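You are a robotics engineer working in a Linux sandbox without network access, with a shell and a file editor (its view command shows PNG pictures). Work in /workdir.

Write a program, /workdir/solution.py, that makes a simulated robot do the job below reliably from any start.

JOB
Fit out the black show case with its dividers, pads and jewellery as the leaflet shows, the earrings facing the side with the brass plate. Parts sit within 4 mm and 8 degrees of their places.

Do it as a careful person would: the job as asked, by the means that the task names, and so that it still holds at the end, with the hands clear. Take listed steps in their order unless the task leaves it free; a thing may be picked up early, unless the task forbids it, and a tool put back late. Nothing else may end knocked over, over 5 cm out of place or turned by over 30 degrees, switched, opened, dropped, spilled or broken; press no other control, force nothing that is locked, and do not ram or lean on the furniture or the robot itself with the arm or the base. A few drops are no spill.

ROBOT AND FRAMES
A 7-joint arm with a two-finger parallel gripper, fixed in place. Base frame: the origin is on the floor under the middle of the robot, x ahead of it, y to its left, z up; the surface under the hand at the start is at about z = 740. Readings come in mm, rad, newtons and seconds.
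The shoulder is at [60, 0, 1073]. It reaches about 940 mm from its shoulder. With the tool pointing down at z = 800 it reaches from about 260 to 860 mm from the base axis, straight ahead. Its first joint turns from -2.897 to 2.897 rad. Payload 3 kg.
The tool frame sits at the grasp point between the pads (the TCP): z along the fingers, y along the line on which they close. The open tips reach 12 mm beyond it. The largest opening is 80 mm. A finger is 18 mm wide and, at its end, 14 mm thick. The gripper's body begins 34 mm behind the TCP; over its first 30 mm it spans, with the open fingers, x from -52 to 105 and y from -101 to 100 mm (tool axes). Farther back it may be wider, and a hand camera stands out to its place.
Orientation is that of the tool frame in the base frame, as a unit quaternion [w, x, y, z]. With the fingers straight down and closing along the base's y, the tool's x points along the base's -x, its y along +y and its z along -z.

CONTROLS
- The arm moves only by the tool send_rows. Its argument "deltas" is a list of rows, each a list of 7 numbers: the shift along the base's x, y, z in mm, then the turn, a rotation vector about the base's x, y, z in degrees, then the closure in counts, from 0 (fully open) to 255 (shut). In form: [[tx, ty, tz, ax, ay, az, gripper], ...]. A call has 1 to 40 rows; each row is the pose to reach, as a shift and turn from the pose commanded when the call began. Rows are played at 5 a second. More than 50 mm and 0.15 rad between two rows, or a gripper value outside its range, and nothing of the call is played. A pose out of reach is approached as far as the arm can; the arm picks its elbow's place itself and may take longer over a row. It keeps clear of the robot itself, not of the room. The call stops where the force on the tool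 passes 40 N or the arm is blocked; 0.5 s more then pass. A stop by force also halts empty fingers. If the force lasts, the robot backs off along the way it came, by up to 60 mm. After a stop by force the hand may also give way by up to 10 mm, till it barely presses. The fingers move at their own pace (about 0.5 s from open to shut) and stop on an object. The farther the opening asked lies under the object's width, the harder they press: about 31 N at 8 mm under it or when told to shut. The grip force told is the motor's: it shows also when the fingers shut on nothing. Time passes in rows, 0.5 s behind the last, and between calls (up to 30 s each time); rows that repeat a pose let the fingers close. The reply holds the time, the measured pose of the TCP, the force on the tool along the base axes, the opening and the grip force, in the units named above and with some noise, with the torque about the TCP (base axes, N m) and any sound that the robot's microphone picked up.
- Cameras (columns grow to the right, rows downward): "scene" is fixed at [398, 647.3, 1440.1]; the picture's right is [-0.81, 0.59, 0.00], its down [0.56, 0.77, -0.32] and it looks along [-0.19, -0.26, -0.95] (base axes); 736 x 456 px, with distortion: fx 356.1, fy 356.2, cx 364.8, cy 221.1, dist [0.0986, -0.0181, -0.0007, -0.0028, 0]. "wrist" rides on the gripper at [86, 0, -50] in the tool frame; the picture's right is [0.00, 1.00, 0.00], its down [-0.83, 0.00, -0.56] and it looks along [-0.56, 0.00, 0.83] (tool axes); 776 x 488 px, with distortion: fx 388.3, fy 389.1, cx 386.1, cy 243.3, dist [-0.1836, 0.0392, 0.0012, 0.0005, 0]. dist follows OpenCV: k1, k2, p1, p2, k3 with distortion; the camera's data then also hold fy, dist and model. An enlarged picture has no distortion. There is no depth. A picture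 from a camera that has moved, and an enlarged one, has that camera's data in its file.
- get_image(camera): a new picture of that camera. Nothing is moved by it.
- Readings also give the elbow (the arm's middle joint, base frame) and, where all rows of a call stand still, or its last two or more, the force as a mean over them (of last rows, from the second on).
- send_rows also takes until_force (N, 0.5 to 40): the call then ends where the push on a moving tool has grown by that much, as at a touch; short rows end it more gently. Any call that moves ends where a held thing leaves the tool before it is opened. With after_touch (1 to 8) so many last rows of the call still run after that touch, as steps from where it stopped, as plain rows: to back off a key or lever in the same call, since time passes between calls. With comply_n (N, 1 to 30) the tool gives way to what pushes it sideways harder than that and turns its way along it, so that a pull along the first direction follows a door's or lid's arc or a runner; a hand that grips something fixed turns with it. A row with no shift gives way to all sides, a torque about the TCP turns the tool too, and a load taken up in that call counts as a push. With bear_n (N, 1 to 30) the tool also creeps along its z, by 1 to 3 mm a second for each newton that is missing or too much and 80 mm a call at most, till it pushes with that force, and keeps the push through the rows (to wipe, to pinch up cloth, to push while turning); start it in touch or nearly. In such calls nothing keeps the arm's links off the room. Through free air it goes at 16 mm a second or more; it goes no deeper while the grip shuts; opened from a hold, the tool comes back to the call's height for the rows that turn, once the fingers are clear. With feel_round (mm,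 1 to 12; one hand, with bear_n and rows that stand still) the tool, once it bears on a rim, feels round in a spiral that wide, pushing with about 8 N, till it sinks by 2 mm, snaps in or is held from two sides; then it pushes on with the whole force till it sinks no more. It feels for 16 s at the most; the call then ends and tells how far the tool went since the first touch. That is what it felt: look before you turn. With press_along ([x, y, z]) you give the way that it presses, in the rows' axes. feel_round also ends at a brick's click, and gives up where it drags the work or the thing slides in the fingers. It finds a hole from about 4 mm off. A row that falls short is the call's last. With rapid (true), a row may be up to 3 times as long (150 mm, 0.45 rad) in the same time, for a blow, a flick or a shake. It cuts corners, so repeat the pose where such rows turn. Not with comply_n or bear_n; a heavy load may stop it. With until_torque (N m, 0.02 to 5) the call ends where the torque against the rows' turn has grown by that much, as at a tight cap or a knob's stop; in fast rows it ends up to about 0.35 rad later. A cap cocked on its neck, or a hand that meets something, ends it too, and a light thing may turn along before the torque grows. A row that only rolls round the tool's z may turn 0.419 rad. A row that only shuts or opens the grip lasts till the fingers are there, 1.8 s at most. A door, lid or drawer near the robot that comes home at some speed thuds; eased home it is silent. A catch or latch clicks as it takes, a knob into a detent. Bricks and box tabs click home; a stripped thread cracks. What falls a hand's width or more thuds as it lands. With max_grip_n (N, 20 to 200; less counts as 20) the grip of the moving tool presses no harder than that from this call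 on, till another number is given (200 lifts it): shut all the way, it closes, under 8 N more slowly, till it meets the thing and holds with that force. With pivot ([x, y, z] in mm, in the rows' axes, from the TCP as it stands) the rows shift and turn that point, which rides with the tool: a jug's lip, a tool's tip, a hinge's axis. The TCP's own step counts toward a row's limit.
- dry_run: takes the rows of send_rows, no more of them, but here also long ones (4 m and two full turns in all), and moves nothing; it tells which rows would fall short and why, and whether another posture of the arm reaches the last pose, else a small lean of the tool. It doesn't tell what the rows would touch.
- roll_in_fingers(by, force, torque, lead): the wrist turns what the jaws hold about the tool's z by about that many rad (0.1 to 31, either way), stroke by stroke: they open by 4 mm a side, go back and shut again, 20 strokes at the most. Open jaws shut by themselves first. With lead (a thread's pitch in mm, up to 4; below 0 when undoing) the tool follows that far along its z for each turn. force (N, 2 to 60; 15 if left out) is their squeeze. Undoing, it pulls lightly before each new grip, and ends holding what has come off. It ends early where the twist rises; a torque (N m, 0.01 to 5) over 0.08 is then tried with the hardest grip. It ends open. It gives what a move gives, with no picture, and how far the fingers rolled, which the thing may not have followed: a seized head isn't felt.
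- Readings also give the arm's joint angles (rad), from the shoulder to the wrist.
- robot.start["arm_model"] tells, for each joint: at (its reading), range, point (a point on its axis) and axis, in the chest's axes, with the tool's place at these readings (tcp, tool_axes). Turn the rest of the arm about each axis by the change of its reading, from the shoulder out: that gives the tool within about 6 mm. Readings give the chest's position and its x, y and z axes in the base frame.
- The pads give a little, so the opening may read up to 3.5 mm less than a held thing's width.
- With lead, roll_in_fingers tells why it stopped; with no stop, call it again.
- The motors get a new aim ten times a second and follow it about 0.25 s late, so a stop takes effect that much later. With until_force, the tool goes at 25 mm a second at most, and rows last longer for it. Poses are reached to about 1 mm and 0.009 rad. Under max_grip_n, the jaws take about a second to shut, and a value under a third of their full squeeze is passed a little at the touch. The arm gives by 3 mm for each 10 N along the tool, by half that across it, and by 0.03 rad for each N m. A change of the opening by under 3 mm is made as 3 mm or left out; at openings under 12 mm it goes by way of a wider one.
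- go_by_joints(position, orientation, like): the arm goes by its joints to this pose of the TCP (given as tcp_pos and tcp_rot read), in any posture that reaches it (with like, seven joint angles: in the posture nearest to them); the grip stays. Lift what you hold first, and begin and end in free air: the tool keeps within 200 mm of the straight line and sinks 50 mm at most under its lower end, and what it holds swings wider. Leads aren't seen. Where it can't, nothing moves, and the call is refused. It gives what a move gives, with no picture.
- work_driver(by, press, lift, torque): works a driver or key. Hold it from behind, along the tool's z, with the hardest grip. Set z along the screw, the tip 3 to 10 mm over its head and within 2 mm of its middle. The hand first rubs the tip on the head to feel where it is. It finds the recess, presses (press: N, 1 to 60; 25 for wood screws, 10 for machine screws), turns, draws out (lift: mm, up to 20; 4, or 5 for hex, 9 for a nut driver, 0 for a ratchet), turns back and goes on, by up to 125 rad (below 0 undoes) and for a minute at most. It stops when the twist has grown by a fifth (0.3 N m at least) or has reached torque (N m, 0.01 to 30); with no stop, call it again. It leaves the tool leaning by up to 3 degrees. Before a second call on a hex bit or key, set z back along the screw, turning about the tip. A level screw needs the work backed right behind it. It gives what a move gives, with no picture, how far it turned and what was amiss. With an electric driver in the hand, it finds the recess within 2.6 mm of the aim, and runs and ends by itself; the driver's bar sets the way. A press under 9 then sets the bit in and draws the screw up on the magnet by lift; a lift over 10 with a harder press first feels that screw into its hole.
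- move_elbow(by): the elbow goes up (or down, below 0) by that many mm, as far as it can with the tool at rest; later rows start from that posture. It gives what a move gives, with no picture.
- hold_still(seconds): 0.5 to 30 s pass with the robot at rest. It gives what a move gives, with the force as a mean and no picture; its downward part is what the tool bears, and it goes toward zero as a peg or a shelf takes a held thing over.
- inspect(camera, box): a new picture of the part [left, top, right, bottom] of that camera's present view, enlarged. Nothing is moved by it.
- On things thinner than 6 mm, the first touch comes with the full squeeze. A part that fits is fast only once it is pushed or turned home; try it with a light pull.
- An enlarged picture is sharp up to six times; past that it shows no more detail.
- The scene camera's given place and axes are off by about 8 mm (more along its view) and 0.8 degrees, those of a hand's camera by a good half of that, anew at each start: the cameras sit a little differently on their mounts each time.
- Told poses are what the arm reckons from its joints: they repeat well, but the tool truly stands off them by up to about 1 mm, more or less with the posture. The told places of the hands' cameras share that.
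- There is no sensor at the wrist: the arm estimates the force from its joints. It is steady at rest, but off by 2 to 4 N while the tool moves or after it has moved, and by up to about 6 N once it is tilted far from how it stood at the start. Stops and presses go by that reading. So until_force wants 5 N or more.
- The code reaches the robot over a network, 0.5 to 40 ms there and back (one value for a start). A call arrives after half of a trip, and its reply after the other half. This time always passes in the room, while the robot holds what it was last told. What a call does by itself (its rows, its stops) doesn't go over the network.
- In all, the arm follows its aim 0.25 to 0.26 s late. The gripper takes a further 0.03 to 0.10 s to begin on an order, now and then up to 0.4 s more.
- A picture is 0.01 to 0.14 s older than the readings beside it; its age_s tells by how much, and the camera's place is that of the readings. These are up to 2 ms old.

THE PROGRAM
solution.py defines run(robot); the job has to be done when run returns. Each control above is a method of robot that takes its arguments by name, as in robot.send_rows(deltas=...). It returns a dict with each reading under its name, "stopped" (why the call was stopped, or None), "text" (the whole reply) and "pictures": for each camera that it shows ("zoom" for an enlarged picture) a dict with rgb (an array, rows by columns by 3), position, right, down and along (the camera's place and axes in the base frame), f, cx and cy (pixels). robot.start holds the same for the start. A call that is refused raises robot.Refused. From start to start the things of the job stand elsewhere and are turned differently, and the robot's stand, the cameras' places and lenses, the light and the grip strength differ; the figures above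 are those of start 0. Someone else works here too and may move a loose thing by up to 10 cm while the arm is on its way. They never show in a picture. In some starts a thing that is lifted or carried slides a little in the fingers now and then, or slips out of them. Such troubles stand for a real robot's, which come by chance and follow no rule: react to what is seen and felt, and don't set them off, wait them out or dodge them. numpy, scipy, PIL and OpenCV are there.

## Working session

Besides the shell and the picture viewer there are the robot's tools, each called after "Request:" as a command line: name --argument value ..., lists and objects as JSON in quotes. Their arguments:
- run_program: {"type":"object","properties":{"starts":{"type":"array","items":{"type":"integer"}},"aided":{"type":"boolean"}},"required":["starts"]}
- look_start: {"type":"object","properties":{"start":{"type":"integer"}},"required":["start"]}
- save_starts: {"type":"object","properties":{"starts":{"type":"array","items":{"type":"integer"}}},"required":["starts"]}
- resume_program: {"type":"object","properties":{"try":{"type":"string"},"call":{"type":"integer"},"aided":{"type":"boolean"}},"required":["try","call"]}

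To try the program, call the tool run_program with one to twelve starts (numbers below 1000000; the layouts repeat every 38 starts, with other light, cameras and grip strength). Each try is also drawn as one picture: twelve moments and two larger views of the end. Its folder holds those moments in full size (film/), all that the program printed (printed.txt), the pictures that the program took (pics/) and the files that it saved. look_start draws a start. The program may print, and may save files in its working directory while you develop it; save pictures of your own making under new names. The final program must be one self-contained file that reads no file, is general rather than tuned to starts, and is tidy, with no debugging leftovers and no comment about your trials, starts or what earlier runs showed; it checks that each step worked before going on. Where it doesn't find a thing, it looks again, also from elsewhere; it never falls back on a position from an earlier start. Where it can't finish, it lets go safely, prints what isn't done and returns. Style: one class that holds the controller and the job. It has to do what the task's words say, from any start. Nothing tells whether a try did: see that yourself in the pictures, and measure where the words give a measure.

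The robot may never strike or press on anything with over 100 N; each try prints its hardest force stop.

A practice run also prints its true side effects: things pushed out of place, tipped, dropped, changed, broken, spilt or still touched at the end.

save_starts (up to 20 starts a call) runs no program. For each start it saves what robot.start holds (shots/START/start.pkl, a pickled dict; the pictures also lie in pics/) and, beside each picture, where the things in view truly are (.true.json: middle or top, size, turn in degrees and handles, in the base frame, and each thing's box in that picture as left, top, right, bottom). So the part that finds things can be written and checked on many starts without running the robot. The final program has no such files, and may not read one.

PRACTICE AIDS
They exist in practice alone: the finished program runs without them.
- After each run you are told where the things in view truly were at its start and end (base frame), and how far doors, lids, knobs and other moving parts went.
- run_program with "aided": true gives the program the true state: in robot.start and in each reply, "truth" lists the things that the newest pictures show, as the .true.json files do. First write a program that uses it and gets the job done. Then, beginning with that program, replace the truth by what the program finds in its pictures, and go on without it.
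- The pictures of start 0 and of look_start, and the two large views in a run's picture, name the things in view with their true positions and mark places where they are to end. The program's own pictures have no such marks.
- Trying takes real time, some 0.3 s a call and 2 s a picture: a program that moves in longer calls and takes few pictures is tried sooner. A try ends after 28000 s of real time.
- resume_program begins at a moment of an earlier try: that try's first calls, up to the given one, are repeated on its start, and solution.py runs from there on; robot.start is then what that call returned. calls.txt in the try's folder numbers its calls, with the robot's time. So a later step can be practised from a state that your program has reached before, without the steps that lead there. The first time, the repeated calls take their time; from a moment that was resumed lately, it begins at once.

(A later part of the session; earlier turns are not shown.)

```bash
cd /workdir; ls runs | tail -8; wc -l src/*.py; for d in runs/025_*; do echo == $d; grep -n -E "DROP|STRAY|FAILED|stand_up|Error|Traceback" $d/dev.txt | head -40; done
```

```text
024_start282
024_start286
024_start290
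024_start294
025_start267
025_start271
025_start275
025_start279
  420 src/a_geometry.py
  260 src/b_vision.py
  215 src/c_arm.py
  348 src/d_find.py
  426 src/e_job.py
 1669 total
== runs/025_start267
8:DROP pale wood long row 0 at [605.4 278.1 818.7] call 48
12:  STRAY pale wood long found [543.12 322.76 762.88] tilt 3 board [-25.  54.  24.] truth ([539.0, 323.0, 766.0], -45.0, 0, [755.0, 777.0])
36:DROP pale wood short row 4 at [454.4 217.4 828.8] call 125
41:  STRAY pale wood short found [442.96 233.54 762.61] tilt 89 board [-32. -80.  23.] truth ([443.0, 234.0, 763.0], -55.0, 90, [761.0, 765.0])
47:   stand_up pale wood short -> True shor:0.85 shor:0.85  v31
49:  STRAY pale wood short found [453.18  85.58 745.65] tilt 62 board [  80. -177.    7.] truth ([452.0, 86.0, 747.0], 135.0, 58, [739.0, 754.0])
53:   stand_up pale wood short -> True   v33
55:  STRAY pale wood short found [455.75  90.08 750.52] tilt 2 board [  79. -172.   11.] truth ([456.0, 90.0, 751.0], 135.0, 0, [740.0, 762.0])
73:DROP pale wood short row 4 at [490.  215.8 828.8] call 232
78:  STRAY pale wood short found [477.49 215.94 762.7 ] tilt 90 board [  5. -68.  24.] truth ([478.0, 216.0, 763.0], -57.0, 90, [761.0, 765.0])
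84:   stand_up pale wood short -> True shor:0.82 shor:0.82  v48
86:  STRAY pale wood short found [453.06  85.31 746.3 ] tilt 58 board [  80. -177.    7.] truth ([453.0, 85.0, 747.0], -45.0, 58, [739.0, 754.0])
90:   stand_up pale wood short -> True   v50
92:  STRAY pale wood short found [456.94  89.37 750.56] tilt 3 board [  80. -172.   11.] truth ([457.0, 89.0, 751.0], -45.0, 0, [740.0, 762.0])
== runs/025_start271
8:DROP pale wood long row 0 at [485.2 400.2 819.9] call 48
12:  STRAY pale wood long found [446.6  427.29 774.05] tilt 3 board [ 4. 59. 33.] truth ([447.0, 434.0, 766.0], -44.0, 0, [755.0, 777.0])
71:DROP pale wood short row 6 at [360.2 360.4 831.2] call 168
76:  STRAY pale wood short found [349.64 349.28 763.92] tilt 90 board [-11. -65.  23.] truth ([349.0, 349.0, 763.0], -60.0, 90, [761.0, 765.0])
82:   stand_up pale wood short -> True shor:0.79 shor:0.79  v37
84:  STRAY pale wood short found [338.41 206.39 747.8 ] tilt 53 board [  80. -175.    7.] truth ([337.0, 206.0, 748.0], -44.0, 53, [739.0, 756.0])
87:   stand_up pale wood short -> True   v39
91:  STRAY pale wood short found [340.83 208.75 751.42] tilt 2 board [  80. -172.   11.] truth ([340.0, 208.0, 751.0], -44.0, 0, [740.0, 762.0])
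106:DROP pale wood short row 6 at [399.7 346.3 832.5] call 266
111:  STRAY pale wood short found [409.17 328.92 753.04] tilt 94 board [ 46. -38.  13.] truth ([409.0, 326.0, 751.0], -44.0, 90, [749.0, 753.0])
129:   stand_up pale wood short -> False   v52
131:  STRAY pale wood short found [415.51 326.89 745.55] tilt 111 board [ 52. -35.   5.] truth ([409.0, 326.0, 751.0], -44.0, 90, [749.0, 753.0])
149:   stand_up pale wood short -> False   v54
151:  STRAY pale wood short found [410.17 326.19 751.32] tilt 91 board [ 48. -39.  11.] truth ([409.0, 326.0, 751.0], -44.0, 90, [749.0, 753.0])
169:   stand_up pale wood short -> False   v56
171:  STRAY pale wood short found [411.26 327.08 752.49] tilt 108 board [ 48. -38.  12.] truth ([409.0, 326.0, 751.0], -44.0, 90, [749.0, 753.0])
189:   stand_up pale wood short -> False   v58
191:FAILED short pale wood
== runs/025_start275
8:DROP pale wood long row 1 at [540.2 323.9 808.9] call 48
13:  STRAY pale wood long found [592.81 261.24 760.77] tilt 113 board [28. 60. 21.] truth ([587.0, 261.0, 770.0], -45.0, 90, [755.0, 786.0])
24:   stand_up pale wood long -> False   v14
26:  STRAY pale wood long found [585.99 261.77 770.05] tilt 90 board [23. 55. 31.] truth ([587.0, 261.0, 770.0], -45.0, 90, [755.0, 786.0])
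31:   stand_up pale wood long -> True long:0.80 long:0.80  v17
33:  STRAY pale wood long found [459.97  56.95 745.98] tilt 61 board [  79. -179.    7.] truth ([461.0, 56.0, 746.0], 135.0, 62, [739.0, 753.0])
38:   stand_up pale wood long -> True   v19
40:  STRAY pale wood long found [463.56  60.74 750.46] tilt 7 board [  79. -173.   11.] truth ([465.0, 61.0, 751.0], 135.0, 0, [740.0, 762.0])
58:DROP pale wood short row 9 at [513.4 259.3 833.7] call 173
63:  STRAY pale wood short found [531.8  251.37 772.9 ] tilt 107 board [-8.  9. 34.] truth ([533.0, 251.0, 773.0], -75.0, 106, [755.0, 792.0])
69:   stand_up pale wood short -> True shor:0.91 shor:0.91  v35
71:  STRAY pale wood short found [461.33  57.56 745.96] tilt 58 board [  80. -177.    7.] truth ([462.0, 57.0, 747.0], -45.0, 58, [739.0, 754.0])
75:   stand_up pale wood short -> True   v37
77:  STRAY pale wood short found [464.18  60.16 750.67] tilt 7 board [  80. -173.   12.] truth ([466.0, 61.0, 751.0], -45.0, 0, [740.0, 762.0])
98:DROP pale wood short row 5 at [518.1 190.5 829.7] call 279
103:  STRAY pale wood short found [481.86 183.92 762.39] tilt 90 board [  5. -74.  23.] truth ([483.0, 183.0, 763.0], -75.0, 90, [761.0, 765.0])
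109:   stand_up pale wood short -> True shor:0.85 shor:0.85  v54
111:  STRAY pale wood short found [460.43  58.5  746.18] tilt 62 board [  79. -177.    7.] truth ([461.0, 58.0, 747.0], 135.0, 60, [739.0, 754.0])
115:   stand_up pale wood short -> True   v56
117:  STRAY pale wood short found [462.67  60.26 743.46] tilt 40 board [  79. -174.    4.] truth ([461.0, 58.0, 747.0], 135.0, 60, [739.0, 754.0])
120:   stand_up pale wood short -> True   v58
122:  STRAY pale wood short found [463.68  61.05 750.39] tilt 7 board [  79. -173.   11.] truth ([466.0, 62.0, 751.0], 135.0, 0, [740.0, 762.0])
== runs/025_start279
6:DROP pale wood long row 6 at [642.9 357.2 836.8] call 45
11:  STRAY pale wood long found [589.66 377.11 789.35] tilt 1 board [ 0. 41. 50.] truth ([590.0, 377.0, 790.0], -46.0, 0, [779.0, 801.0])
28:DROP pale wood short row 5 at [510.1 308.9 829.3] call 109
33:  STRAY pale wood short found [505.51 306.17 761.97] tilt 90 board [ -9. -69.  23.] truth ([506.0, 306.0, 763.0], -61.0, 90, [761.0, 765.0])
38:   stand_up pale wood short -> True shor:0.77 shor:0.77  v27
40:  STRAY pale wood short found [489.98 164.74 745.35] tilt 62 board [  80. -179.    7.] truth ([490.0, 164.0, 746.0], -45.0, 62, [739.0, 753.0])
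44:   stand_up pale wood short -> True   v29
46:  STRAY pale wood short found [495.88 173.03 745.67] tilt 42 board [  79. -169.    7.] truth ([495.0, 169.0, 749.0], -45.0, 43, [739.0, 758.0])
50:   stand_up pale wood short -> True   v31
54:  STRAY pale wood short found [495.99 172.42 744.89] tilt 39 board [  79. -170.    6.] truth ([495.0, 169.0, 749.0], -45.0, 43, [739.0, 758.0])
58:   stand_up pale wood short -> True   v33
62:  STRAY pale wood short found [495.97 172.51 744.65] tilt 39 board [  79. -170.    6.] truth ([495.0, 169.0, 749.0], -45.0, 43, [739.0, 758.0])
66:   stand_up pale wood short -> True   v35
70:  STRAY pale wood short found [498.05 170.23 744.83] tilt 42 board [  82. -170.    6.] truth ([495.0, 169.0, 749.0], -45.0, 43, [739.0, 758.0])
74:   stand_up pale wood short -> True   v37
78:  STRAY pale wood short found [495.94 172.47 745.16] tilt 42 board [  79. -170.    6.] truth ([495.0, 169.0, 749.0], -45.0, 43, [739.0, 758.0])
82:   stand_up pale wood short -> True   v39
86:  STRAY pale wood short found [495.83 172.26 744.92] tilt 41 board [  79. -170.    6.] truth ([495.0, 169.0, 749.0], -45.0, 43, [739.0, 758.0])
91:   stand_up pale wood short -> True   v41
95:  STRAY pale wood short found [495.16 169.38 750.17] tilt 2 board [  81. -172.   11.] truth ([495.0, 169.0, 751.0], -45.0, 0, [740.0, 762.0])
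116:DROP pale wood short row 9 at [591.1 331.6 832.4] call 298
121:  STRAY pale wood short found [561.4  327.88 779.99] tilt 90 board [ 15. -14.  41.] truth ([561.0, 328.0, 781.0], -86.0, 90, [779.0, 783.0])
126:   stand_up pale wood short -> True shor:0.73 shor:0.73  v57
128:  STRAY pale wood short found [490.17 167.07 746.06] tilt 62 board [  79. -178.    7.] truth ([491.0, 167.0, 747.0], 135.0, 58, [739.0, 754.0])
133:   stand_up pale wood short -> True   v59
135:  STRAY pale wood short found [494.97 170.85 751.02] tilt 29 board [  80. -172.   12.] truth ([495.0, 171.0, 751.0], 135.0, 24, [740.0, 761.0])
139:   stand_up pale wood short -> True   v61
141:  STRAY pale wood short found [495.83 173.27 748.42] tilt 31 board [  79. -169.   10.] truth ([495.0, 171.0, 751.0], 135.0, 24, [740.0, 761.0])
145:   stand_up pale wood short -> True   v63
149:  STRAY pale wood short found [495.88 173.08 748.26] tilt 32 board [  79. -169.    9.] truth ([495.0, 171.0, 751.0], 135.0, 24, [740.0, 761.0])
154:   stand_up pale wood short -> True   v65
158:  STRAY pale wood short found [494.32 170.36 750.19] tilt 0 board [  80. -172.   11.] truth ([494.0, 170.0, 751.0], 135.0, 0, [740.0, 762.0])
```

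```bash
cd /workdir; cat src/e_job.py
```

```text
    # ------------------------------------------------------------ choosing a grip

    def stance(self, item):
        """The pose in which the jaws take a thing: they set a card or divider upright if it leans a little."""
        return levelled(item.pose) if item.form.thin and tilt_of(item.pose) < 10 * DEG else item.pose

    def strain(self, pose):
        """What it costs the arm to work at a pose."""
        if not (self.in_reach(pose) and self.in_reach(shifted(pose, 70 * UP))):
            return np.inf
        lean, yaw = self.lean_and_yaw(pose)
        return ((np.linalg.norm(lean) / (16 * DEG)) ** 2 + max(0.0, self.arm_shape(pose)[0] - 685) ** 2 / 300
                + 0.1 * abs(yaw - heading(pose[:3, 3] - self.shoulder) - 0.5) ** 2)

    def squeeze(self, pose, opening, without):
        """What it costs that the hand comes near other things on its way down to a pose."""
        way = [backed_off(pose, height) for height in (0, 4, 22, 45)]
        fingers = finger_points(opening)
        floor, beside = self.room(way[:1], fingers, without), self.room(way[1:], fingers, without)
        body = self.room(way, HAND_BODY, without) if floor > 0.6 and beside > 1.5 else 0
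        return max(0.0, 5.5 - beside) ** 2 / 3 + max(0.0, 16 - body) ** 2 / 25 if body > 6 else np.inf

    def plan(self, item, goals, step=None, along=(), ways=None):
        """The best grip that serves both where a thing is and at one of the goals.

        With a step, the goals are its seat in the case. along names what moves with the thing.
        """
        known, refused, stance, queue = {}, set(), self.stance(item), []

        def key(pose):
            return (np.round(pose, 3) + 0.0).tobytes()

        def rated(rate, pose, *more):
            entry = rate.__name__, key(pose), more[:1]
            if entry not in known:
                known[entry] = rate(pose, *more)
            return known[entry]

        def widest(pose, span, plays, without):
            return min((rated(self.squeeze, pose, span + 2 * play, without) + rank / 2, span + 2 * play)
                       for rank, play in enumerate(plays))

        for grip, goal in product(ways or GRIPS[item.form.kind], goals):
            drop = max(step.drop, grip.drop) if step else 0.0
            take, put = stance @ grip.approach, shifted(goal, drop * UP) @ grip.pose
            cost = (grip.cost + rated(self.strain, take) + rated(self.strain, put) + 0.1 * (2 - take[:3, 0] @ put[:3, 0])
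                    + 10 * sum(np.linalg.norm((take - pose)[:3, 3]) < 10 and abs(take[:3, 1] @ pose[:3, 1]) > 0.9
                               for pose in self.blocked))
            if cost < np.inf:
                queue.append((cost, len(queue),
                              SimpleNamespace(grip=grip, goal=goal, drop=drop, take=take, put=put, opening=None)))
        heapify(queue)
        while queue and len(refused) < 20:
            cost, number, plan = heappop(queue)
            if key(plan.take) in refused or key(plan.put) in refused:
                continue
            if plan.opening is None:
                extra, plan.opening = widest(plan.take, plan.grip.span, (6, 3.5), [item])
                if extra < np.inf:
                    more, plan.release = widest(plan.put, plan.grip.span, (6, 2.5), [item, *along])
                    plan.cost = cost + extra + more
                    if plan.cost < np.inf:
                        heappush(queue, (plan.cost, number, plan))
                continue
            high_take, high_put = shifted(plan.take, 70 * UP), shifted(plan.put, 70 * UP)
            if self.reaches(high_take, plan.take, high_take, high_put, plan.put):
                return plan
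            refused.add(key(plan.put if self.reaches(high_take, plan.take) else plan.take))
        return None

    # ------------------------------------------------------------ taking and putting

    def take(self, item, plan, views):
        """Grips a thing that the views have just shown."""
        self.open_to(plan.opening)
        if not self.travel(backed_off(plan.take, 42)):
            return False
        near = self.look()
        if not (self.is_there(item, near) and self.refit(item, [*views, near], 1.5)):
            return False
        goal = self.stance(item) @ plan.grip.approach
        if not self.move(goal, 5, until_force=7) and np.linalg.norm((self.tool - goal)[:3, 3]) > 2:
            self.blocked.append(goal)
            self.let_go(plan.opening)
            self.take_stock()
            return False
        self.open_to(plan.grip.width - 9 if plan.grip.width > 21 else 0)
        if not self.grips(plan):
            self.let_go(plan.opening)
            return False
        self.held, item.astray = item, False
        self.hold = self.gripped = inverse(plan.grip.pose)
        return True

    def grips(self, plan):
        """Whether the jaws stand as far apart as the thing is wide."""
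        return max(plan.grip.width - 5, 0.4) < self.opening < plan.grip.width + 3.5

    def is_there(self, item, view):
        spread = (1.5, 1.5, 1.5, 0.02, 0.02, 0.02)
        return fit_pose([view], item.form, item.pose, spread, (6, 4, 2), self.blockers(item))[1] > 0.4

    def let_go(self, opening):
        """Opens a little and backs off upwards."""
        if self.held:
            self.held.pose, self.held = self.tool @ self.hold, None
        self.open_to(opening)
        self.move(backed_off(self.aim, 45), 10)

    def divider_slide(self, view):
        """How far the held divider has slid along its length, going by where its colour ends."""
        pose, shifts = view.tool @ self.gripped, np.arange(-15, 15, 0.25)
        side = np.sign(carry(inverse(pose), view.camera[:3, 3])[0])
        colours = colours_at([view], carry(pose, np.outer(side * (self.held.form.half[0] + shifts), (1, 0, 0))))
        end = np.cumsum(np.r_[0, tint(colours * 2, "pale wood") - tint(colours, "black") - 0.1]).argmax()
        return side * shifts[end] if 8 < end < len(colours) - 8 and abs(shifts[end]) > 1.5 else 0.0

    def refit_held(self, view):
        """Measures how the thing sits in the fingers and tells whether it is still there."""
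        form = self.held.form
        if form.height == DIVIDER_HEIGHT:
            self.gripped = self.gripped @ flat(self.divider_slide(view), 0, 0)
        spin = 0.05 if form.turns == 4 else 0.01
        spreads = [(1.5, 0.6, 1.2, 0.012, 0.03, spin), (7, 1, 7, 0.02, 0.25, 4 * spin)]
        if form is CARD:
            # Seen edge-on, a card shows only where it hangs to the side.
            spreads = [(0.01, 0.6, 0.01, 0.02, 1e-4, spin)]
        fits = [best_fit([view], form, [view.tool @ self.gripped], spread, (8, 4, 2), (), view.tool, draws)
                for spread, draws in zip(spreads, (1000, 6000))]
        (pose, support), slid = fits[0], fits[-1]
        self.dev("held", support, slid[1], inverse(view.tool) @ pose @ inverse(self.gripped), inverse(view.tool) @ slid[0] @ inverse(self.gripped))
        if slid[1] > max(support + 0.05, 0.45):
            pose, support = slid
            self.gripped = inverse(view.tool) @ pose
        if support > 0.4:
            self.hold = inverse(view.tool) @ pose
        return support > 0.4

    def refit_base(self, view, step):
        """Measures what a part goes into or onto, and returns the pose of the part's seat."""
        case, height = self.refit_case(view), step.seat[2, 3] - CASE_FLOOR
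        if not height:
            return None if case is None else case @ step.seat
        pad = next(part for part in self.parts if part.seat is not None and part.form.half[0] == PAD_HALF
                   and np.hypot(*(part.seat - step.seat)[:2, 3]) < 10)
        pose, support = fit_pose([view], pad.form, pad.pose, (0.7, 0.7, 0.5, 0.003, 0.003, 0.01), (4, 3, 2),
                                 self.blockers(pad) + self.held_solids(view))
        self.dev("pad", support, (inverse(pad.pose) @ pose)[:3, 3])
        if support < 0.45 and case is None:
            return None
        return alike(pad.form, pose if support > 0.45 else pad.pose, self.case.pose) @ flat(0, 0, height)

    def line_up(self, step, spin):
        """Brings the held part to just above the mouth of its seat, measuring both together."""
        item, height, lags = self.held, step.mouth + step.sag + 4, [np.zeros(6)]
        corners = np.array([(x, y, 0) for x, y in product(*zip(-item.form.half, item.form.half))])
        if not self.travel(shifted(self.case.pose @ step.seat @ spin, (height + 32) * UP) @ inverse(self.hold)):
            return None
        for attempt in range(9):
            view = self.look()
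            if not self.refit_held(view):
                return None
            seat = self.refit_base(view, step)
            if seat is None:
                self.seek_case()
                return None
            now = view.tool @ self.hold
            wanted = shifted(levelled(seat @ spin), height * UP)
            if not item.form.turns:
                wanted = alike(item.form, wanted, now)
            miss = carry(wanted, corners) - carry(now, corners)
            self.dev("miss", (miss @ wanted[:3, :3])[[0, 3]])
            if np.abs(miss[:, :2]).max() < step.play + 0.04 * attempt and np.abs(miss[:, 2]).max() < 1.5:
                break
            # The joints stick: come in the same way each time, and allow for how far the arm lags.
            lag = inverse(view.tool) @ self.aim
            lags += [np.r_[lag[:3, 3], turn_vector(lag)]] * bool(attempt)
            aim = wanted @ inverse(self.hold) @ twist(np.mean(lags, 0))
            aside = pose_of(aim[:3, 3] + turn(UP * heading(aim[:3, 3])) @ (1.5, 2.5, 5), turn(UP * 0.03) @ aim[:3, :3])
            if not self.follow(self.between(self.aim, aside, 10) + [aside] + [shifted(aim, k * UP) for k in (3, 1.5, 0)]):
                return None
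        return seat

    def insert(self, step, plan, seat):
        """Lowers the lined-up part to its seat; where it catches, it is tried a little to each side."""
        def height():
            return (self.tool @ self.hold)[2, 3] - seat[2, 3]

        start, top, end = self.aim, height(), plan.drop or -2.0
        for tries, nudge in enumerate((None, None, (0.8, 0), (-0.8, 0), (0, 0.8), (0, -0.8), (0.8, 0.8), (-0.8, -0.8),
                      (0.8, -0.8), (-0.8, 0.8))):
            levels, line = [height()], shifted(start, seat[:3, :2] @ (nudge or (0, 0)))
            if nudge:
                self.follow([shifted(self.aim, 3 * UP), *[shifted(line, (levels[0] + 3 - top) * UP)] * 2])
                levels = [levels[0] + 2, levels[0] + 1]
            while levels[-1] > end:
                free = end + step.sag + 5 < levels[-1] < step.mouth - 3 and step.form is not SHORT
                levels.append(max(levels[-1] - (3 if free else 1.2), end))
            self.follow([shifted(line, (level - top) * UP) for level in levels], until_force=6)
            self.dev("insert", nudge, height(), self.force)
            if not self.grips(plan):
                return False
            if height() < plan.drop + step.sag + 3 + min(tries, 3):
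                return True
        self.move(start, 3)
        return False

    def put_in(self, step, plan):
        """Carries the held part to its seat and leaves it there."""
        spin = inverse(self.case.pose @ step.seat) @ plan.goal
        self.rise(14, 3)
        for _ in range(4):
            seat = self.line_up(step, spin) if self.grips(plan) else None
            if seat is not None and self.insert(step, plan, seat):
                self.let_go(plan.release)
                return True
        self.put_down(plan, plan.take)
        return False

    def put_down(self, plan, pose):
        """Sets the held thing down with the tool at a pose; one that has slipped out is lost."""
        item = self.held
        if self.grips(plan) and self.travel(shifted(pose, 25 * UP)):
            self.move(shifted(pose, -UP), 3, until_force=6)
        held = self.grips(plan)
        self.let_go(min(plan.opening, plan.release))
        if not held:
            item.astray = True
            self.lose(item)
        return held

    def check_seat(self, item, step):
        """Looks at a part that has been put in, from more sides while in doubt, and notes its seat."""
        form, views = item.form, []
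        seat = alike(form, step.seat, inverse(self.case.pose) @ item.pose)
        tips = np.minimum(2 / form.half[::-1], 0.05)
        for side in np.array([0, 30, -30]) * DEG:
            item.pose, item.seat = self.case.pose @ seat, seat
            view, item.seat = self.close_view(item, side), None
            if view is None or self.refit_case(view) is None and not self.seek_case():
                continue
            views, goal = [view, *views], self.case.pose @ seat
            (item.pose, support), off = (
                best_fit(views, form, [goal], (doubt, doubt, doubt, *tips, 0.02), (6, 4, 2), self.blockers(item))
                for doubt in (0.8, 3))
            if off[1] > support + 0.05:
                item.pose, support = off
            shift = np.linalg.norm(carry(item.pose, form.middle) - carry(goal, form.middle))
            angle = np.linalg.norm(turn_vector(inverse(goal) @ alike(form, item.pose, goal)))
            self.dev("seat", carry(inverse(goal), carry(item.pose, form.middle)) - form.middle, angle / DEG, support)
            if support > 0.5 and shift < 3.2 and angle < 7 * DEG:
                item.pose, item.seat, item.astray = goal, seat, False
                return True
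        item.astray = True
        return False

    # ------------------------------------------------------------ getting at awkward things

    def slide_card_holder(self, shifts):
        """Slides the card holder, with its cards, to the first that can be done of these shifts from its home."""
        holder = self.card_holder
        for _ in range(3):
            views = self.examine(holder)
            if views is None:
                return False
            home = holder.pose if self.holder_home is None else alike(CARD_HOLDER, self.holder_home, holder.pose)
            cards = [part for part in self.parts if part.form is CARD and part.seat is None and part.pose is not None]
            goals = [shifted(home, shift) for shift in shifts]
            plans = (self.plan(holder, [goal], along=cards) for goal in goals if self.is_clear(holder, goal, cards))
            plan = next(filter(None, plans), None)
            if plan is None:
                return False
            if self.take(holder, plan, views):
                self.holder_home, start = home, self.tool
                self.move(plan.put, 8, until_force=12)
                for card in cards:
                    card.pose = self.tool @ inverse(start) @ card.pose
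                self.let_go(plan.opening)
                if np.linalg.norm((holder.pose - plan.goal)[:2, 3]) < 8:
                    return self.examine(holder) is not None
        return False

    def is_clear(self, item, pose, along=(), margin=8):
        """Whether a thing has room to stand at a pose."""
        points = carry(pose, skin((*-item.form.half, 4), (*item.form.half, item.form.height), 8))
        return gap(points, self.solids([item, self.board, *along])) > margin

    def bring_nearer(self, item, views):
        """Moves a part that no grip serves to an easier place; a card goes with its holder."""
        if item.form is CARD:
            return self.slide_card_holder([-way * self.board.pose[:3, 1] for way in (140, 100, 60)])
        places = [self.board.pose @ flat(x, y, BOARD_HEIGHT) for x, y in product((-260, -150, 150, 260), (-90, 0))]
        goals = [place @ flat(0, 0, 0, yaw * DEG) for place in places if self.is_clear(item, place)
                 for yaw in range(0, 360, 90)]
        plan = self.plan(item, goals)
        if plan is not None and self.take(item, plan, views):
            self.rise(14, 3)
            self.put_down(plan, plan.put)
        return plan is not None

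    def front_edge(self, along):
        """A place at the foot of the board's front edge; its y points to the board."""
        return self.board.pose @ flat(along, -BOARD.half[1], 0)

    def pusher(self, item, place):
        """The tool's pose on the table from which the sides of its fingers can push up to the board's edge."""
        def cost(pose):
            return (self.strain(pose) + self.squeeze(pose, 50, [item])
                    + self.squeeze(shifted(pose, 16 * place[:3, 1]), 50, [item, self.board]))

        best = min((place @ pose_of((0, -31, 13.5), tool_axes(yaw)) for yaw in (np.pi / 2, -np.pi / 2)), key=cost)
        return best if cost(best) < np.inf else None

    def push_upright(self, item, place):
        """Pushes the foot of a divider that leans on the board's edge up to that edge."""
        start = self.pusher(item, place)
        self.open_to(50)
        if start is None or not self.travel(shifted(start, 25 * UP)):
            return False
        self.move(start, 3, until_force=6)
        self.move(shifted(self.aim, 20 * place[:3, 1]), 1.2, until_force=5)
        self.move(shifted(self.aim, -6 * place[:3, 1]), 2)
        self.rise(45)
        item.pose = place @ flat(0, -2, 0)
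        return True

    def stand_up(self, item, views):
        """Takes a fallen divider one step towards standing, and tells whether there was a way.

        It is laid over the board's front edge, where it tips onto its foot, and then pushed upright.
        """
        lie = inverse(self.front_edge(0)) @ item.pose
        if -22 < lie[1, 3] < 0 and lie[2, 3] < 5 and lie[1:3, 2].min() > 0.3 and abs(lie[0, 0]) > 0.97:
            return self.push_upright(item, self.front_edge(lie[0, 3]))
        if item.pose[2, 1] > 0:
            item.pose = item.pose @ flat(0, 0, 0, np.pi)
        for place in (self.front_edge(along * side) for along in range(80, 351, 30) for side in (1, -1)):
            goal = place @ flat(0, -4.5, BOARD_HEIGHT + 0.5) @ laid_flat(item.form)[1]
            if self.is_clear(item, goal, margin=4) and self.pusher(item, place) is not None:
                plan = self.plan(item, [goal], ways=GRIPS["fallen divider"])
                if plan is not None:
                    if self.take(item, plan, views) and self.rise(14, 3) is not None and self.put_down(plan, plan.put):
                        item.pose, item.astray = place @ pose_of((0, -14, 1.6), turn([-55 * DEG, 0, 0])), True
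                    return True
        return False

    # ------------------------------------------------------------ the job

    def choose(self, step):
        """The nearest of the loose parts that suit a step."""
        parts = [part for part in self.parts
                 if part.form is step.form and part.colour == step.colour and part.seat is None]
        return min(parts, key=lambda part: np.inf if part.pose is None
                   else np.hypot(*(part.pose[:3, 3] - self.shoulder)[:2]))

    def goals(self, step):
        count = step.form.turns or len(ALL_ROUND)
        return [self.case.pose @ step.seat @ flat(0, 0, 0, 2 * np.pi * k / count) for k in range(count)]

    def fit_part(self, step):
        """Gets a part into its seat, starting over whenever something goes wrong on the way."""
        item, moves = self.choose(step), 0
        for _ in range(16):
            views = self.examine(item)
            if views is None:
                return False
            astray_by = np.linalg.norm((self.case.pose @ step.seat - item.pose)[:3, 3])
            if astray_by < 6 and self.check_seat(item, step):
                return True
            plan = self.plan(item, self.goals(step), step)
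            if plan is None and item.form.kind in NOTCHES and tilt_of(item.pose) > 20 * DEG:
                moves += not self.stand_up(item, views)
            elif plan is None or item.form is CARD and plan.cost > 6 and not (moves or item.astray):
                moves += 1 if self.bring_nearer(item, views) else 2
            elif self.take(item, plan, views) and self.put_in(step, plan) and self.check_seat(item, step):
                return True
            if moves > 3:
                break
        return False

    def prepare(self):
        """Finds the case, its front and the things round it."""
        for _ in range(3):
            views = self.measure_case()
            if views:
                guess, self.leaflet.pose = self.leaflet.pose, None
                self.spot(views[1])
                self.leaflet.pose = guess if self.leaflet.pose is None else self.leaflet.pose
                if self.board.pose is not None and self.find_plate(views[0] + views[1]):
                    return True
        return False

    def seated(self, step):
        """The part that sits where a step wants it, if any."""
        return next((part for part in self.parts if part.form is step.form and part.seat is not None
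                     and np.allclose(part.seat[:3, 3], step.seat[:3, 3])), None)

    def fit_out(self, first=0):
        """Does the steps in their order until one fails, and then looks again at the parts that stand loose."""
        done = all(map(self.fit_part, STEPS[first:]))
        for step in STEPS if done else ():
            if step.form is CARD and not self.check_seat(self.seated(step), step):
                self.fit_part(step)
        if self.holder_home is not None and not self.slide_card_holder([np.zeros(3)]):
            print("Not done: the card holder is not back in its place.")

    def do_job(self):
        try:
            if self.prepare():
                self.fit_out()
            else:
                print("The show case, its brass plate or the board under it was not found.")
        except self.robot.Refused as refusal:
            print("The robot refused a call:", refusal)
        if self.held:
            self.rise(self.table_z - self.aim[2, 3], 3, until_force=6)
            self.let_go(min(self.opening + 10, 80))
        self.retreat()
        for step in STEPS:
            if self.seated(step) is None:
                print(f"Not done: the {thing(step.form, step.colour).name} at {step.seat[:2, 3]} mm in the case.")


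def run(robot):
    ShowCaseFitter(robot).do_job()
```

```bash
cd /workdir; cat src/a_geometry.py
```

```text
"""Fits out the black show case with dividers, pads and jewellery as its leaflet shows.

The parts are found with the hand camera, first by colour and outline and then by fitting the
edges of their shapes. A held part and its place are measured in one picture just before the
part goes in. Lengths are in mm and angles in rad; a pose is a 4 x 4 matrix.
"""
from contextlib import suppress
from heapq import heapify, heappop, heappush
from itertools import product
from types import SimpleNamespace

import cv2
import numpy as np
from scipy.ndimage import gaussian_filter1d
from scipy.optimize import least_squares
from scipy.spatial.transform import Rotation

DEG = np.pi / 180
UP = np.array([0.0, 0.0, 1.0])
TOOL_DOWN = np.diag([-1.0, 1.0, -1.0])


# ---------------------------------------------------------------- poses

def turn(vector):
    return Rotation.from_rotvec(vector).as_matrix()


def turn_vector(matrix):
    return Rotation.from_matrix(matrix[:3, :3]).as_rotvec()


def pose_of(position=(0, 0, 0), axes=np.eye(3)):
    pose = np.eye(4)
    pose[:3, :3], pose[:3, 3] = axes, position
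    return pose


def flat(x, y, z, yaw=0.0):
    return pose_of((x, y, z), turn(UP * yaw))


def twist(six):
    return pose_of(six[:3], turn(six[3:6]))


def inverse(pose):
    return pose_of(-pose[:3, :3].T @ pose[:3, 3], pose[:3, :3].T)


def carry(pose, points):
    return np.asarray(points, float) @ pose[:3, :3].T + pose[:3, 3]


def shifted(pose, shift):
    return pose_of(pose[:3, 3] + shift, pose[:3, :3])


def heading(vector):
    return np.arctan2(vector[1], vector[0])


def tilt_of(pose):
    return np.arccos(np.clip(pose[2, 2], -1, 1))


def levelled(pose):
    return flat(*pose[:3, 3], heading(pose[:3, 0]))


def unit(vectors):
    return vectors / (np.linalg.norm(vectors, axis=-1, keepdims=True) + 1e-12)


def swing(start, end):
    """The rotation vector of the shortest turn from one direction to another."""
    axis = np.cross(start, end)
    return unit(axis) * np.arctan2(np.linalg.norm(axis), np.dot(start, end))


def backed_off(tool, distance):
    """A pose of the tool above this one, from which both jaws pass a thing alike."""
    return shifted(tool, distance * unit(UP - tool[:3, 1] * tool[2, 1]))


def tool_axes(yaw, lean=0.0):
    """Fingers down with the camera looking towards yaw; a lean swings the tips that way."""
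    return turn(UP * yaw) @ turn([0, -lean, 0]) @ TOOL_DOWN


# ---------------------------------------------------------------- shapes
# A solid is a row [normal, offset] for each of its faces. An edge sample is a row of its
# point, its tangent and the normals of the two faces that meet there.

def box(low, high):
    return np.c_[np.vstack([np.eye(3), -np.eye(3)]), np.r_[high, -np.array(low, float)]]


def prism(radius, bottom, top):
    angles = np.arange(12) * np.pi / 6
    walls = np.c_[np.cos(angles), np.sin(angles), np.zeros(12), np.full(12, radius)]
    return np.vstack([walls, [0, 0, 1, top], [0, 0, -1, -bottom]])


def line(start, end, normal, other, spacing=4.0):
    start, end = np.array(start, float), np.array(end, float)
    count = max(2, round(np.linalg.norm(end - start) / spacing))
    steps = (np.arange(count)[:, None] + 0.5) / count
    return np.c_[start + (end - start) * steps,
                 np.tile(np.r_[unit(end - start), normal, other], (count, 1))]


def box_edges(low, high, spacing=4.0, foot=True):
    corners, edges = np.array([low, high], float), []
    for along, first, second in product(range(3), (0, 1), (0, 1)):
        a, b = [axis for axis in range(3) if axis != along]
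        if b == 2 and second == 0 and not foot:
            continue
        start, end = corners[0].copy(), corners[1].copy()
        start[a] = end[a] = corners[first, a]
        start[b] = end[b] = corners[second, b]
        trim = (end - start) * 0.08 if end[along] - start[along] < 12 else unit(end - start)
        edges.append(line(start + trim, end - trim, np.eye(3)[a] * (2 * first - 1),
                          np.eye(3)[b] * (2 * second - 1), spacing))
    return np.vstack(edges)


def rectangle(half_x, half_y, frame, spacing):
    """The edges of a rectangle that is drawn on the frame's plane."""
    corners = carry(frame, [(x * half_x, y * half_y, 0) for x, y in ((-1, -1), (1, -1), (1, 1), (-1, 1))])
    return np.vstack([line(corners[k - 1], corners[k], frame[:3, 2], frame[:3, 2], spacing) for k in range(4)])


def circle(radius, z, normal, other, count=36):
    """Normals are given as (outward, upward)."""
    angles = np.arange(count) * 2 * np.pi / count
    out = np.c_[np.cos(angles), np.sin(angles), np.zeros(count)]
    return np.c_[out * radius + UP * z, np.cross(UP, out),
                 out * normal[0] + UP * normal[1], out * other[0] + UP * other[1]]


def cone_outline(cone, eye):
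    """The two lines along which a cone (radius, z, radius, z) is seen to end."""
    r0, z0, r1, z1 = cone
    reach = (r0 + (r1 - r0) * (eye[2] - z0) / (z1 - z0)) / max(np.hypot(*eye[:2]), 1e-6)
    edges = [np.zeros((0, 12))]
    for side in (1, -1) if abs(reach) < 0.9 else ():
        angle = heading(eye) + side * np.arccos(reach)
        out = np.array([np.cos(angle), np.sin(angle), 0])
        edges.append(line(out * r0 + UP * z0, out * r1 + UP * z1, unit(eye), unit(eye), 2.5))
    return np.vstack(edges)


def shape(kind, half, height, solids, edges, cones=(), turns=1, outline=None, bore=0.0):
    """The origin is under the middle of the foot.

    turns counts the yaws that look alike (0 for a band); the outline is what shows from above.
    """
    outline = rectangle(*half, flat(0, 0, height), 3) if outline is None else outline
    return SimpleNamespace(kind=kind, half=np.array(half, float), height=height, middle=UP * height / 2,
                           thin=half[1] < 3, solids=solids, edges=np.vstack(edges), cones=cones, turns=turns,
                           outline=outline, bore=bore)


def case_shape():
    (x, y), (a, b), top = CASE_OUTER, CASE_INNER, CASE_HEIGHT
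    solids, edges = [box((-x, -y, 0), (x, y, CASE_FLOOR))], []
    slots = [(s * a, 0, (s, 0, 0)) for s in (1, -1)]
    slots += [(q * PITCH / 2, s * b, (0, s, 0)) for s, q in product((1, -1), repeat=2)]
    for s in (1, -1):
        solids += [box((min(s * a, s * x), -y, 0), (max(s * a, s * x), y, top)),
                   box((-x, min(s * b, s * y), 0), (x, max(s * b, s * y), top))]
        edges += [line((3 - x, s * y, top), (x - 3, s * y, top), UP, UP),
                  line((s * x, 3 - y, top), (s * x, y - 3, top), UP, UP)]
        for u, v in ((3 - a, -45), (-35, 35), (45, a - 3)):
            edges.append(line((u, s * b, top), (v, s * b, top), (0, -s, 0), (0, -s, 0)))
        for u, v in ((3 - b, -5), (5, b - 3)):
            edges.append(line((s * a, u, top), (s * a, v, top), (-s, 0, 0), (-s, 0, 0)))
    for u, v, out in slots:
        mouth, out = np.array([u, v, top]), np.array(out, float)
        side = np.cross(UP, out)
        edges.append(line(mouth + 3.9 * out - side, mouth + 3.9 * out + side, UP, UP))
        edges += [line(mouth + s * side + out, mouth + s * side + 3 * out, UP, UP)
                  for s in (2.3, -2.3)]
    return shape("case", CASE_OUTER, top, solids, edges, turns=2)


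def divider_shape(kind, half, notches):
    low, high = (-half, -2, 0), (half, 2, DIVIDER_HEIGHT)
    edges = box_edges(low, high, 3.0)
    for x in notches:
        edges = edges[np.abs(edges[:, 0] - x) > 4.5]
    ends = [line((s * half, -1.2, high[2]), (s * half, 1.2, high[2]), UP, (s, 0, 0), 0.4)
            for s in (1, -1)]
    return shape(kind, (half, 2), DIVIDER_HEIGHT, [box(low, high)], [edges, *ends], turns=2)


def pad_shape(kind, height, solids, edges, cones=(), turns=4):
    low, high = (-PAD_HALF, -PAD_HALF, 2.0), (PAD_HALF, PAD_HALF, PAD_TOP)
    return shape(kind, (PAD_HALF, PAD_HALF), height, [box(low, high), *solids],
                 [box_edges(low, high, 3.0), *edges], cones, turns,
                 rectangle(PAD_HALF, PAD_HALF, flat(0, 0, PAD_TOP), 3))


def cream_shape():
    bars = [((-27, a, PAD_TOP), (27, b, 19)) for a, b in ((1.42, 9.95), (-9.95, -1.42))]
    return pad_shape("cream", 19, [box(*bar) for bar in bars],
                     [box_edges(*bar, 3.0, foot=False) for bar in bars], turns=2)


def band_shape(kind, inner, lip, outer, height):
    top = [circle(lip, height, (0, 1), (0, 1)), circle(inner, height, (0, 1), (0, 1))]
    foot = [circle(inner, 0, (-1, 0), (-1, 0))] + [circle(outer, 0, (1, 0), (1, 0))] * (lip == outer)
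    return shape(kind, (outer, outer), height, [prism(outer, 0, height)], top + foot, turns=0,
                 outline=np.vstack(top), bore=inner)


def card_shape():
    """The earrings hang on the side of -y."""
    low, high = (-25, -1, 0), (25, 1, 64)
    ends = [line((s * 25, -0.6, z), (s * 25, 0.6, z), UP * (z - 1) / 63, (s, 0, 0), 0.3)
            for s, z in product((1, -1), (0, 64))]
    return shape("card", (25, 1), 64, [box(low, high)], [box_edges(low, high, 3.0), *ends])


def slab_shape(kind, half_x, half_y, height):
    low, high = (-half_x, -half_y, 0), (half_x, half_y, height)
    return shape(kind, (half_x, half_y), height, [box(low, high)], [box_edges(low, high, foot=False)], turns=2)


def card_holder_shape():
    bars = [((-124.8, a, 0), (124.8, b, 14)) for a, b in ((1.5, 18), (-18, -1.5))]
    return shape("card holder", (124.8, 18), 14, [box(*bar) for bar in bars],
                 [box_edges(*bar) for bar in bars], turns=2)


def board_shape():
    cloth = rectangle(415.8, 165.8, flat(0, 0, BOARD_HEIGHT), 8)
    return shape("board", (420, 170), BOARD_HEIGHT, [box((-420, -170, 0), (420, 170, BOARD_HEIGHT))],
                 [cloth], turns=2, outline=cloth)


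def leaflet_shape():
    sheet = pose_of((0, 0, 136), turn([60 * DEG, 0, 0]))
    wedge = np.vstack([box((-212, -80, 0), (212, 110, 268)), [*sheet[:3, 2], sheet[:3, 2] @ sheet[:3, 3]]])
    return shape("leaflet", (210, 80), 268, [wedge],
                 [rectangle(210, 150.5, sheet, 10), rectangle(49, 33.5, sheet @ flat(100.7, -104.5, 0), 5)])


CASE_OUTER, CASE_INNER, CASE_HEIGHT, CASE_FLOOR = (128.85, 88.85), (117.95, 77.95), 30.0, 6.0
PITCH, DIVIDER_HEIGHT, PAD_HALF, PAD_TOP = 80.0, 22.0, 37.33, 5.4
TABLE_Z, BOARD_HEIGHT = 740.0, 9.0

CASE = case_shape()
LONG = divider_shape("long", 121.35, (-PITCH / 2, PITCH / 2))
SHORT = divider_shape("short", 81.4, ())
NOTCHES = {"long": [(x, 0, z) for x, z in product((-40, 40), (15, 18))], "short": [(0, 0, 4), (0, 0, 7)]}
CREAM = cream_shape()
BLUE = pad_shape("blue", 41.5, [prism(7.6, PAD_TOP, 31), prism(5.5, 31, 41.5)],
                 [circle(4.05, 41.5, (0, 1), (0, 1), 10)], [(7.6, 8, 7.6, 30), (7.25, 32, 4.4, 40.5)])
RED = pad_shape("red", 38.3, [prism(23.9, PAD_TOP, 33.2), prism(21, 33.2, 38.3)],
                [circle(23.9, 33.2, (0.7, 0.7), (1, 0)), circle(19.9, 38.3, (0, 1), (0, 1))],
                [(23.9, 8, 23.9, 32)])
RING = band_shape("ring", 8.8, 11.1, 11.1, 8.8)
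BANGLE = band_shape("bangle", 25.3, 27.1, 29.3, 11.8)
CARD = card_shape()
DIVIDER_HOLDER = slab_shape("divider holder", 55, 47, 12)
CARD_HOLDER = card_holder_shape()
BOARD = board_shape()
LEAFLET = leaflet_shape()


def laid_flat(form):
    """The slab that a thin shape makes when it lies, and the shape's pose in the slab's axes."""
    slab = slab_shape("lying " + form.kind, form.half[0], form.height / 2, 2 * form.half[1])
    return slab, pose_of((0, -form.height / 2, form.half[1]), turn([-np.pi / 2, 0, 0]))


def alike(form, pose, other):
    """The pose that shows the shape as this one does and is turned most like the other."""
    yaw = heading((inverse(pose) @ other)[:3, 0])
    pitch = 2 * np.pi / (form.turns or 3600)
    return pose @ flat(0, 0, 0, round(yaw / pitch) * pitch)


def placed(solid, pose, grow=0.0):
    normals = solid[:, :3] @ pose[:3, :3].T
    return np.c_[normals, solid[:, 3] + normals @ pose[:3, 3] + grow]


def joined(form, others):
    """A shape together with the tops of others, each given with its pose in the first one's axes."""
    edges, solids = [form.edges], list(form.solids)
    for other, pose in others:
        turned = (other.edges.reshape(-1, 4, 3) @ pose[:3, :3].T).reshape(-1, 12)
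        turned[:, :3] += pose[:3, 3]
        edges.append(turned[other.edges[:, 2] == other.height])
        solids += [placed(solid, pose) for solid in other.solids]
    return shape(form.kind, form.half, form.height, solids, edges)


def gap(points, solids):
    """How far the points stay outside of all the solids; below zero where one is inside."""
    return min(((points @ s[:, :3].T - s[:, 3]).max(1).min() for s in solids), default=np.inf)


def floor_under(points, solids):
    """The height at which points that come straight down first meet one of the solids."""
    heights = [-np.inf]
    for solid in solids:
        roof = solid[solid[:, 2] > 0.1]
        tops = ((roof[:, 3] - points[:, :2] @ roof[:, :2].T) / roof[:, 2]).min(1)
        heights += list(tops[(np.c_[points[:, :2], tops - 0.1] @ solid[:, :3].T <= solid[:, 3]).all(1)])
    return max(heights)


def hidden(eye, points, solids):
    """Which points have one of the solids between them and the eye."""
    rays, covered = points - eye, np.zeros(len(points), bool)
    for solid in solids:
        rate = rays @ solid[:, :3].T + 1e-9
        at = (solid[:, 3] - solid[:, :3] @ eye) / rate
        enter = np.where(rate < 0, at, 0).max(1)
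        covered |= (enter < np.where(rate > 0, at, 1).min(1)) & (enter < 1)
    return covered


# ---------------------------------------------------------------- the hand, in the tool's axes

def finger_boxes(opening):
    boxes = []
    for x, thick, back, front in ((9, 14.5, -9, 12), (10, 22, -22, -9), (12, 30, -36, -22)):
        near, far = opening / 2, opening / 2 + thick
        boxes += [((-x, near, back), (x, far, front)), ((-x, -far, back), (x, -near, front))]
    return boxes


def skin(low, high, spacing):
    """Points all over the outside of a box."""
    grid = np.meshgrid(*[np.linspace(a, b, int((b - a) / spacing) + 2) for a, b in zip(low, high)])
    points = np.stack(grid, -1).reshape(-1, 3)
    return points[((points == low) | (points == high)).any(1)]


HAND_BODY = np.vstack([skin((-52, -101, -110), (52, 101, -34), 12),
                       skin((52, -45, -110), (105, 45, -34), 12),
                       skin((-70, -70, -280), (70, 70, -110), 35)])
LEANS = np.array([0, 8, -8, 16, -16, 24, -24, 32, -32, 40, -40]) * DEG


def finger_points(opening):
    return np.vstack([skin(low, high, 3.5 if high[2] > 0 else 6) for low, high in finger_boxes(opening)])


def grips(yaws, width, tips, offsets=(0,), stiffness=1.0, drop=0.0, slack=0.0, skews=(0,), cost=0.0, frame=np.eye(4)):
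    """Ways to hold a shape: poses of the tool in its axes, with the fingertips down to a height.

    With a skew the jaws come down askew and turn the thing as they shut. For a shape that
    doesn't stand on its foot, frame is the level floor under it.
    """
    found = []
    for yaw, offset, lean, skew in product(yaws, offsets, LEANS, np.array(skews) * DEG):
        axes = tool_axes(yaw * DEG, lean)
        touch = carry(flat(0, 0, 0, yaw * DEG), (-offset, 0, tips + 4 * np.cos(lean) + 9 * abs(np.sin(lean))))
        pose = pose_of(touch - 8 * axes[:, 2], axes)
        found.append(SimpleNamespace(pose=frame @ pose, approach=frame @ flat(0, 0, 0, skew) @ pose, width=width,
                                     span=(width + 18 * abs(np.sin(skew))) / np.cos(skew) + slack, drop=drop,
                                     cost=cost + stiffness * (lean / (16 * DEG)) ** 2 + drop / 3 + 30 * abs(skew)))
    return found


# Dividers are held off their middle, so that the camera sees their near end. Round the ends of
# a cream pad's bars the fingers don't fit into its cell, so it is let go a little above its seat.
ALL_ROUND = range(0, 360, 15)
GRIPS = {
    "long": grips((0, 180), 4, 10, (52,), 3) + grips((0, 180), 4, 12, (25, 52, 80), 3, cost=6),
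    "short": grips((0, 180), 4, 10, (15,), 3) + grips((0, 180), 4, 12, (-15, 15), 3, cost=6),
    "cream": grips((0, 180), 19.9, 7.5, skews=(0, 20, -20)) + grips((90, 270), 54, 11, drop=14),
    "blue": grips(ALL_ROUND, 15.2, 13),
    "red": grips(ALL_ROUND, 47.8, 20),
    "bangle": grips(ALL_ROUND, 57, 4, stiffness=3) + grips(ALL_ROUND, 57, 7, stiffness=3, cost=8),
    "ring": grips(ALL_ROUND, 22.2, 1.8, stiffness=3) + grips(ALL_ROUND, 22.2, 4, stiffness=3, cost=8),
    "card": grips((0, 180), 2, 55, slack=8),
    "card holder": grips((0, 180), 36, 3, range(-105, 106, 15)),
    "fallen divider": [grip for tips, offset in product((1, 2.2), range(-60, 61, 20)) for grip in grips(
        (0, 180), DIVIDER_HEIGHT, tips, (offset,), 3, cost=4 * tips + abs(offset) / 30, frame=inverse(laid_flat(LONG)[1]))],
}


# ---------------------------------------------------------------- the leaflet's steps

def step(form, colour, x, y, z, mouth, yaw=0.0, drop=0.0, play=0.35, sag=0.0):
    """A part's seat in the case's axes; the brass plate is at -y.

    The part meets what guides it mouth above its seat, and is let go drop above it. In the
    fingers it may hang lower by sag without that showing.
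    """
    return SimpleNamespace(form=form, colour=colour, seat=flat(x, y, CASE_FLOOR + z, yaw),
                           mouth=mouth, drop=drop, play=play, sag=sag)


RIM = CASE_HEIGHT - CASE_FLOOR
STEPS = (
    step(LONG, "pale wood", 0, 0, 0, RIM, play=0.27),
    *[step(SHORT, "pale wood", x, 0, 0, RIM, 90 * DEG, play=0.27) for x in (-40, 40)],
    *[step(CREAM, "cream", x, 40, 0, RIM) for x in (-80, 0, 80)],
    step(BLUE, "blue", -80, -40, 0, RIM),
    step(RED, "red", 0, -40, 0, RIM),
    step(BLUE, "blue", 80, -40, 0, RIM),
    step(BANGLE, "silver", 0, -40, PAD_TOP, RED.height - PAD_TOP, drop=14.5, play=0.7),
    step(RING, "gold", -80, -40, PAD_TOP, BLUE.height - PAD_TOP, drop=2, play=0.4),
    step(BANGLE, "gold", 0, -40, PAD_TOP + 12, RED.height - PAD_TOP - 12, drop=2.5, play=0.7),
    step(RING, "silver", 80, -40, PAD_TOP, BLUE.height - PAD_TOP, drop=2, play=0.4),
    *[step(CARD, colour, x, 40, 7, CREAM.height - 7, play=0.25, sag=5)
      for colour, x in (("black", 0), ("teal", 80), ("pink", -80))],
)

# Where the camera is aimed to see the whole board, given from the case as the robot sees it.
SURVEY = ((0, -100), (290, -100), (-290, -100))
WIDER_SURVEY = ((420, 30), (140, -190), (-140, -190), (-420, 30), (0, 20))
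```

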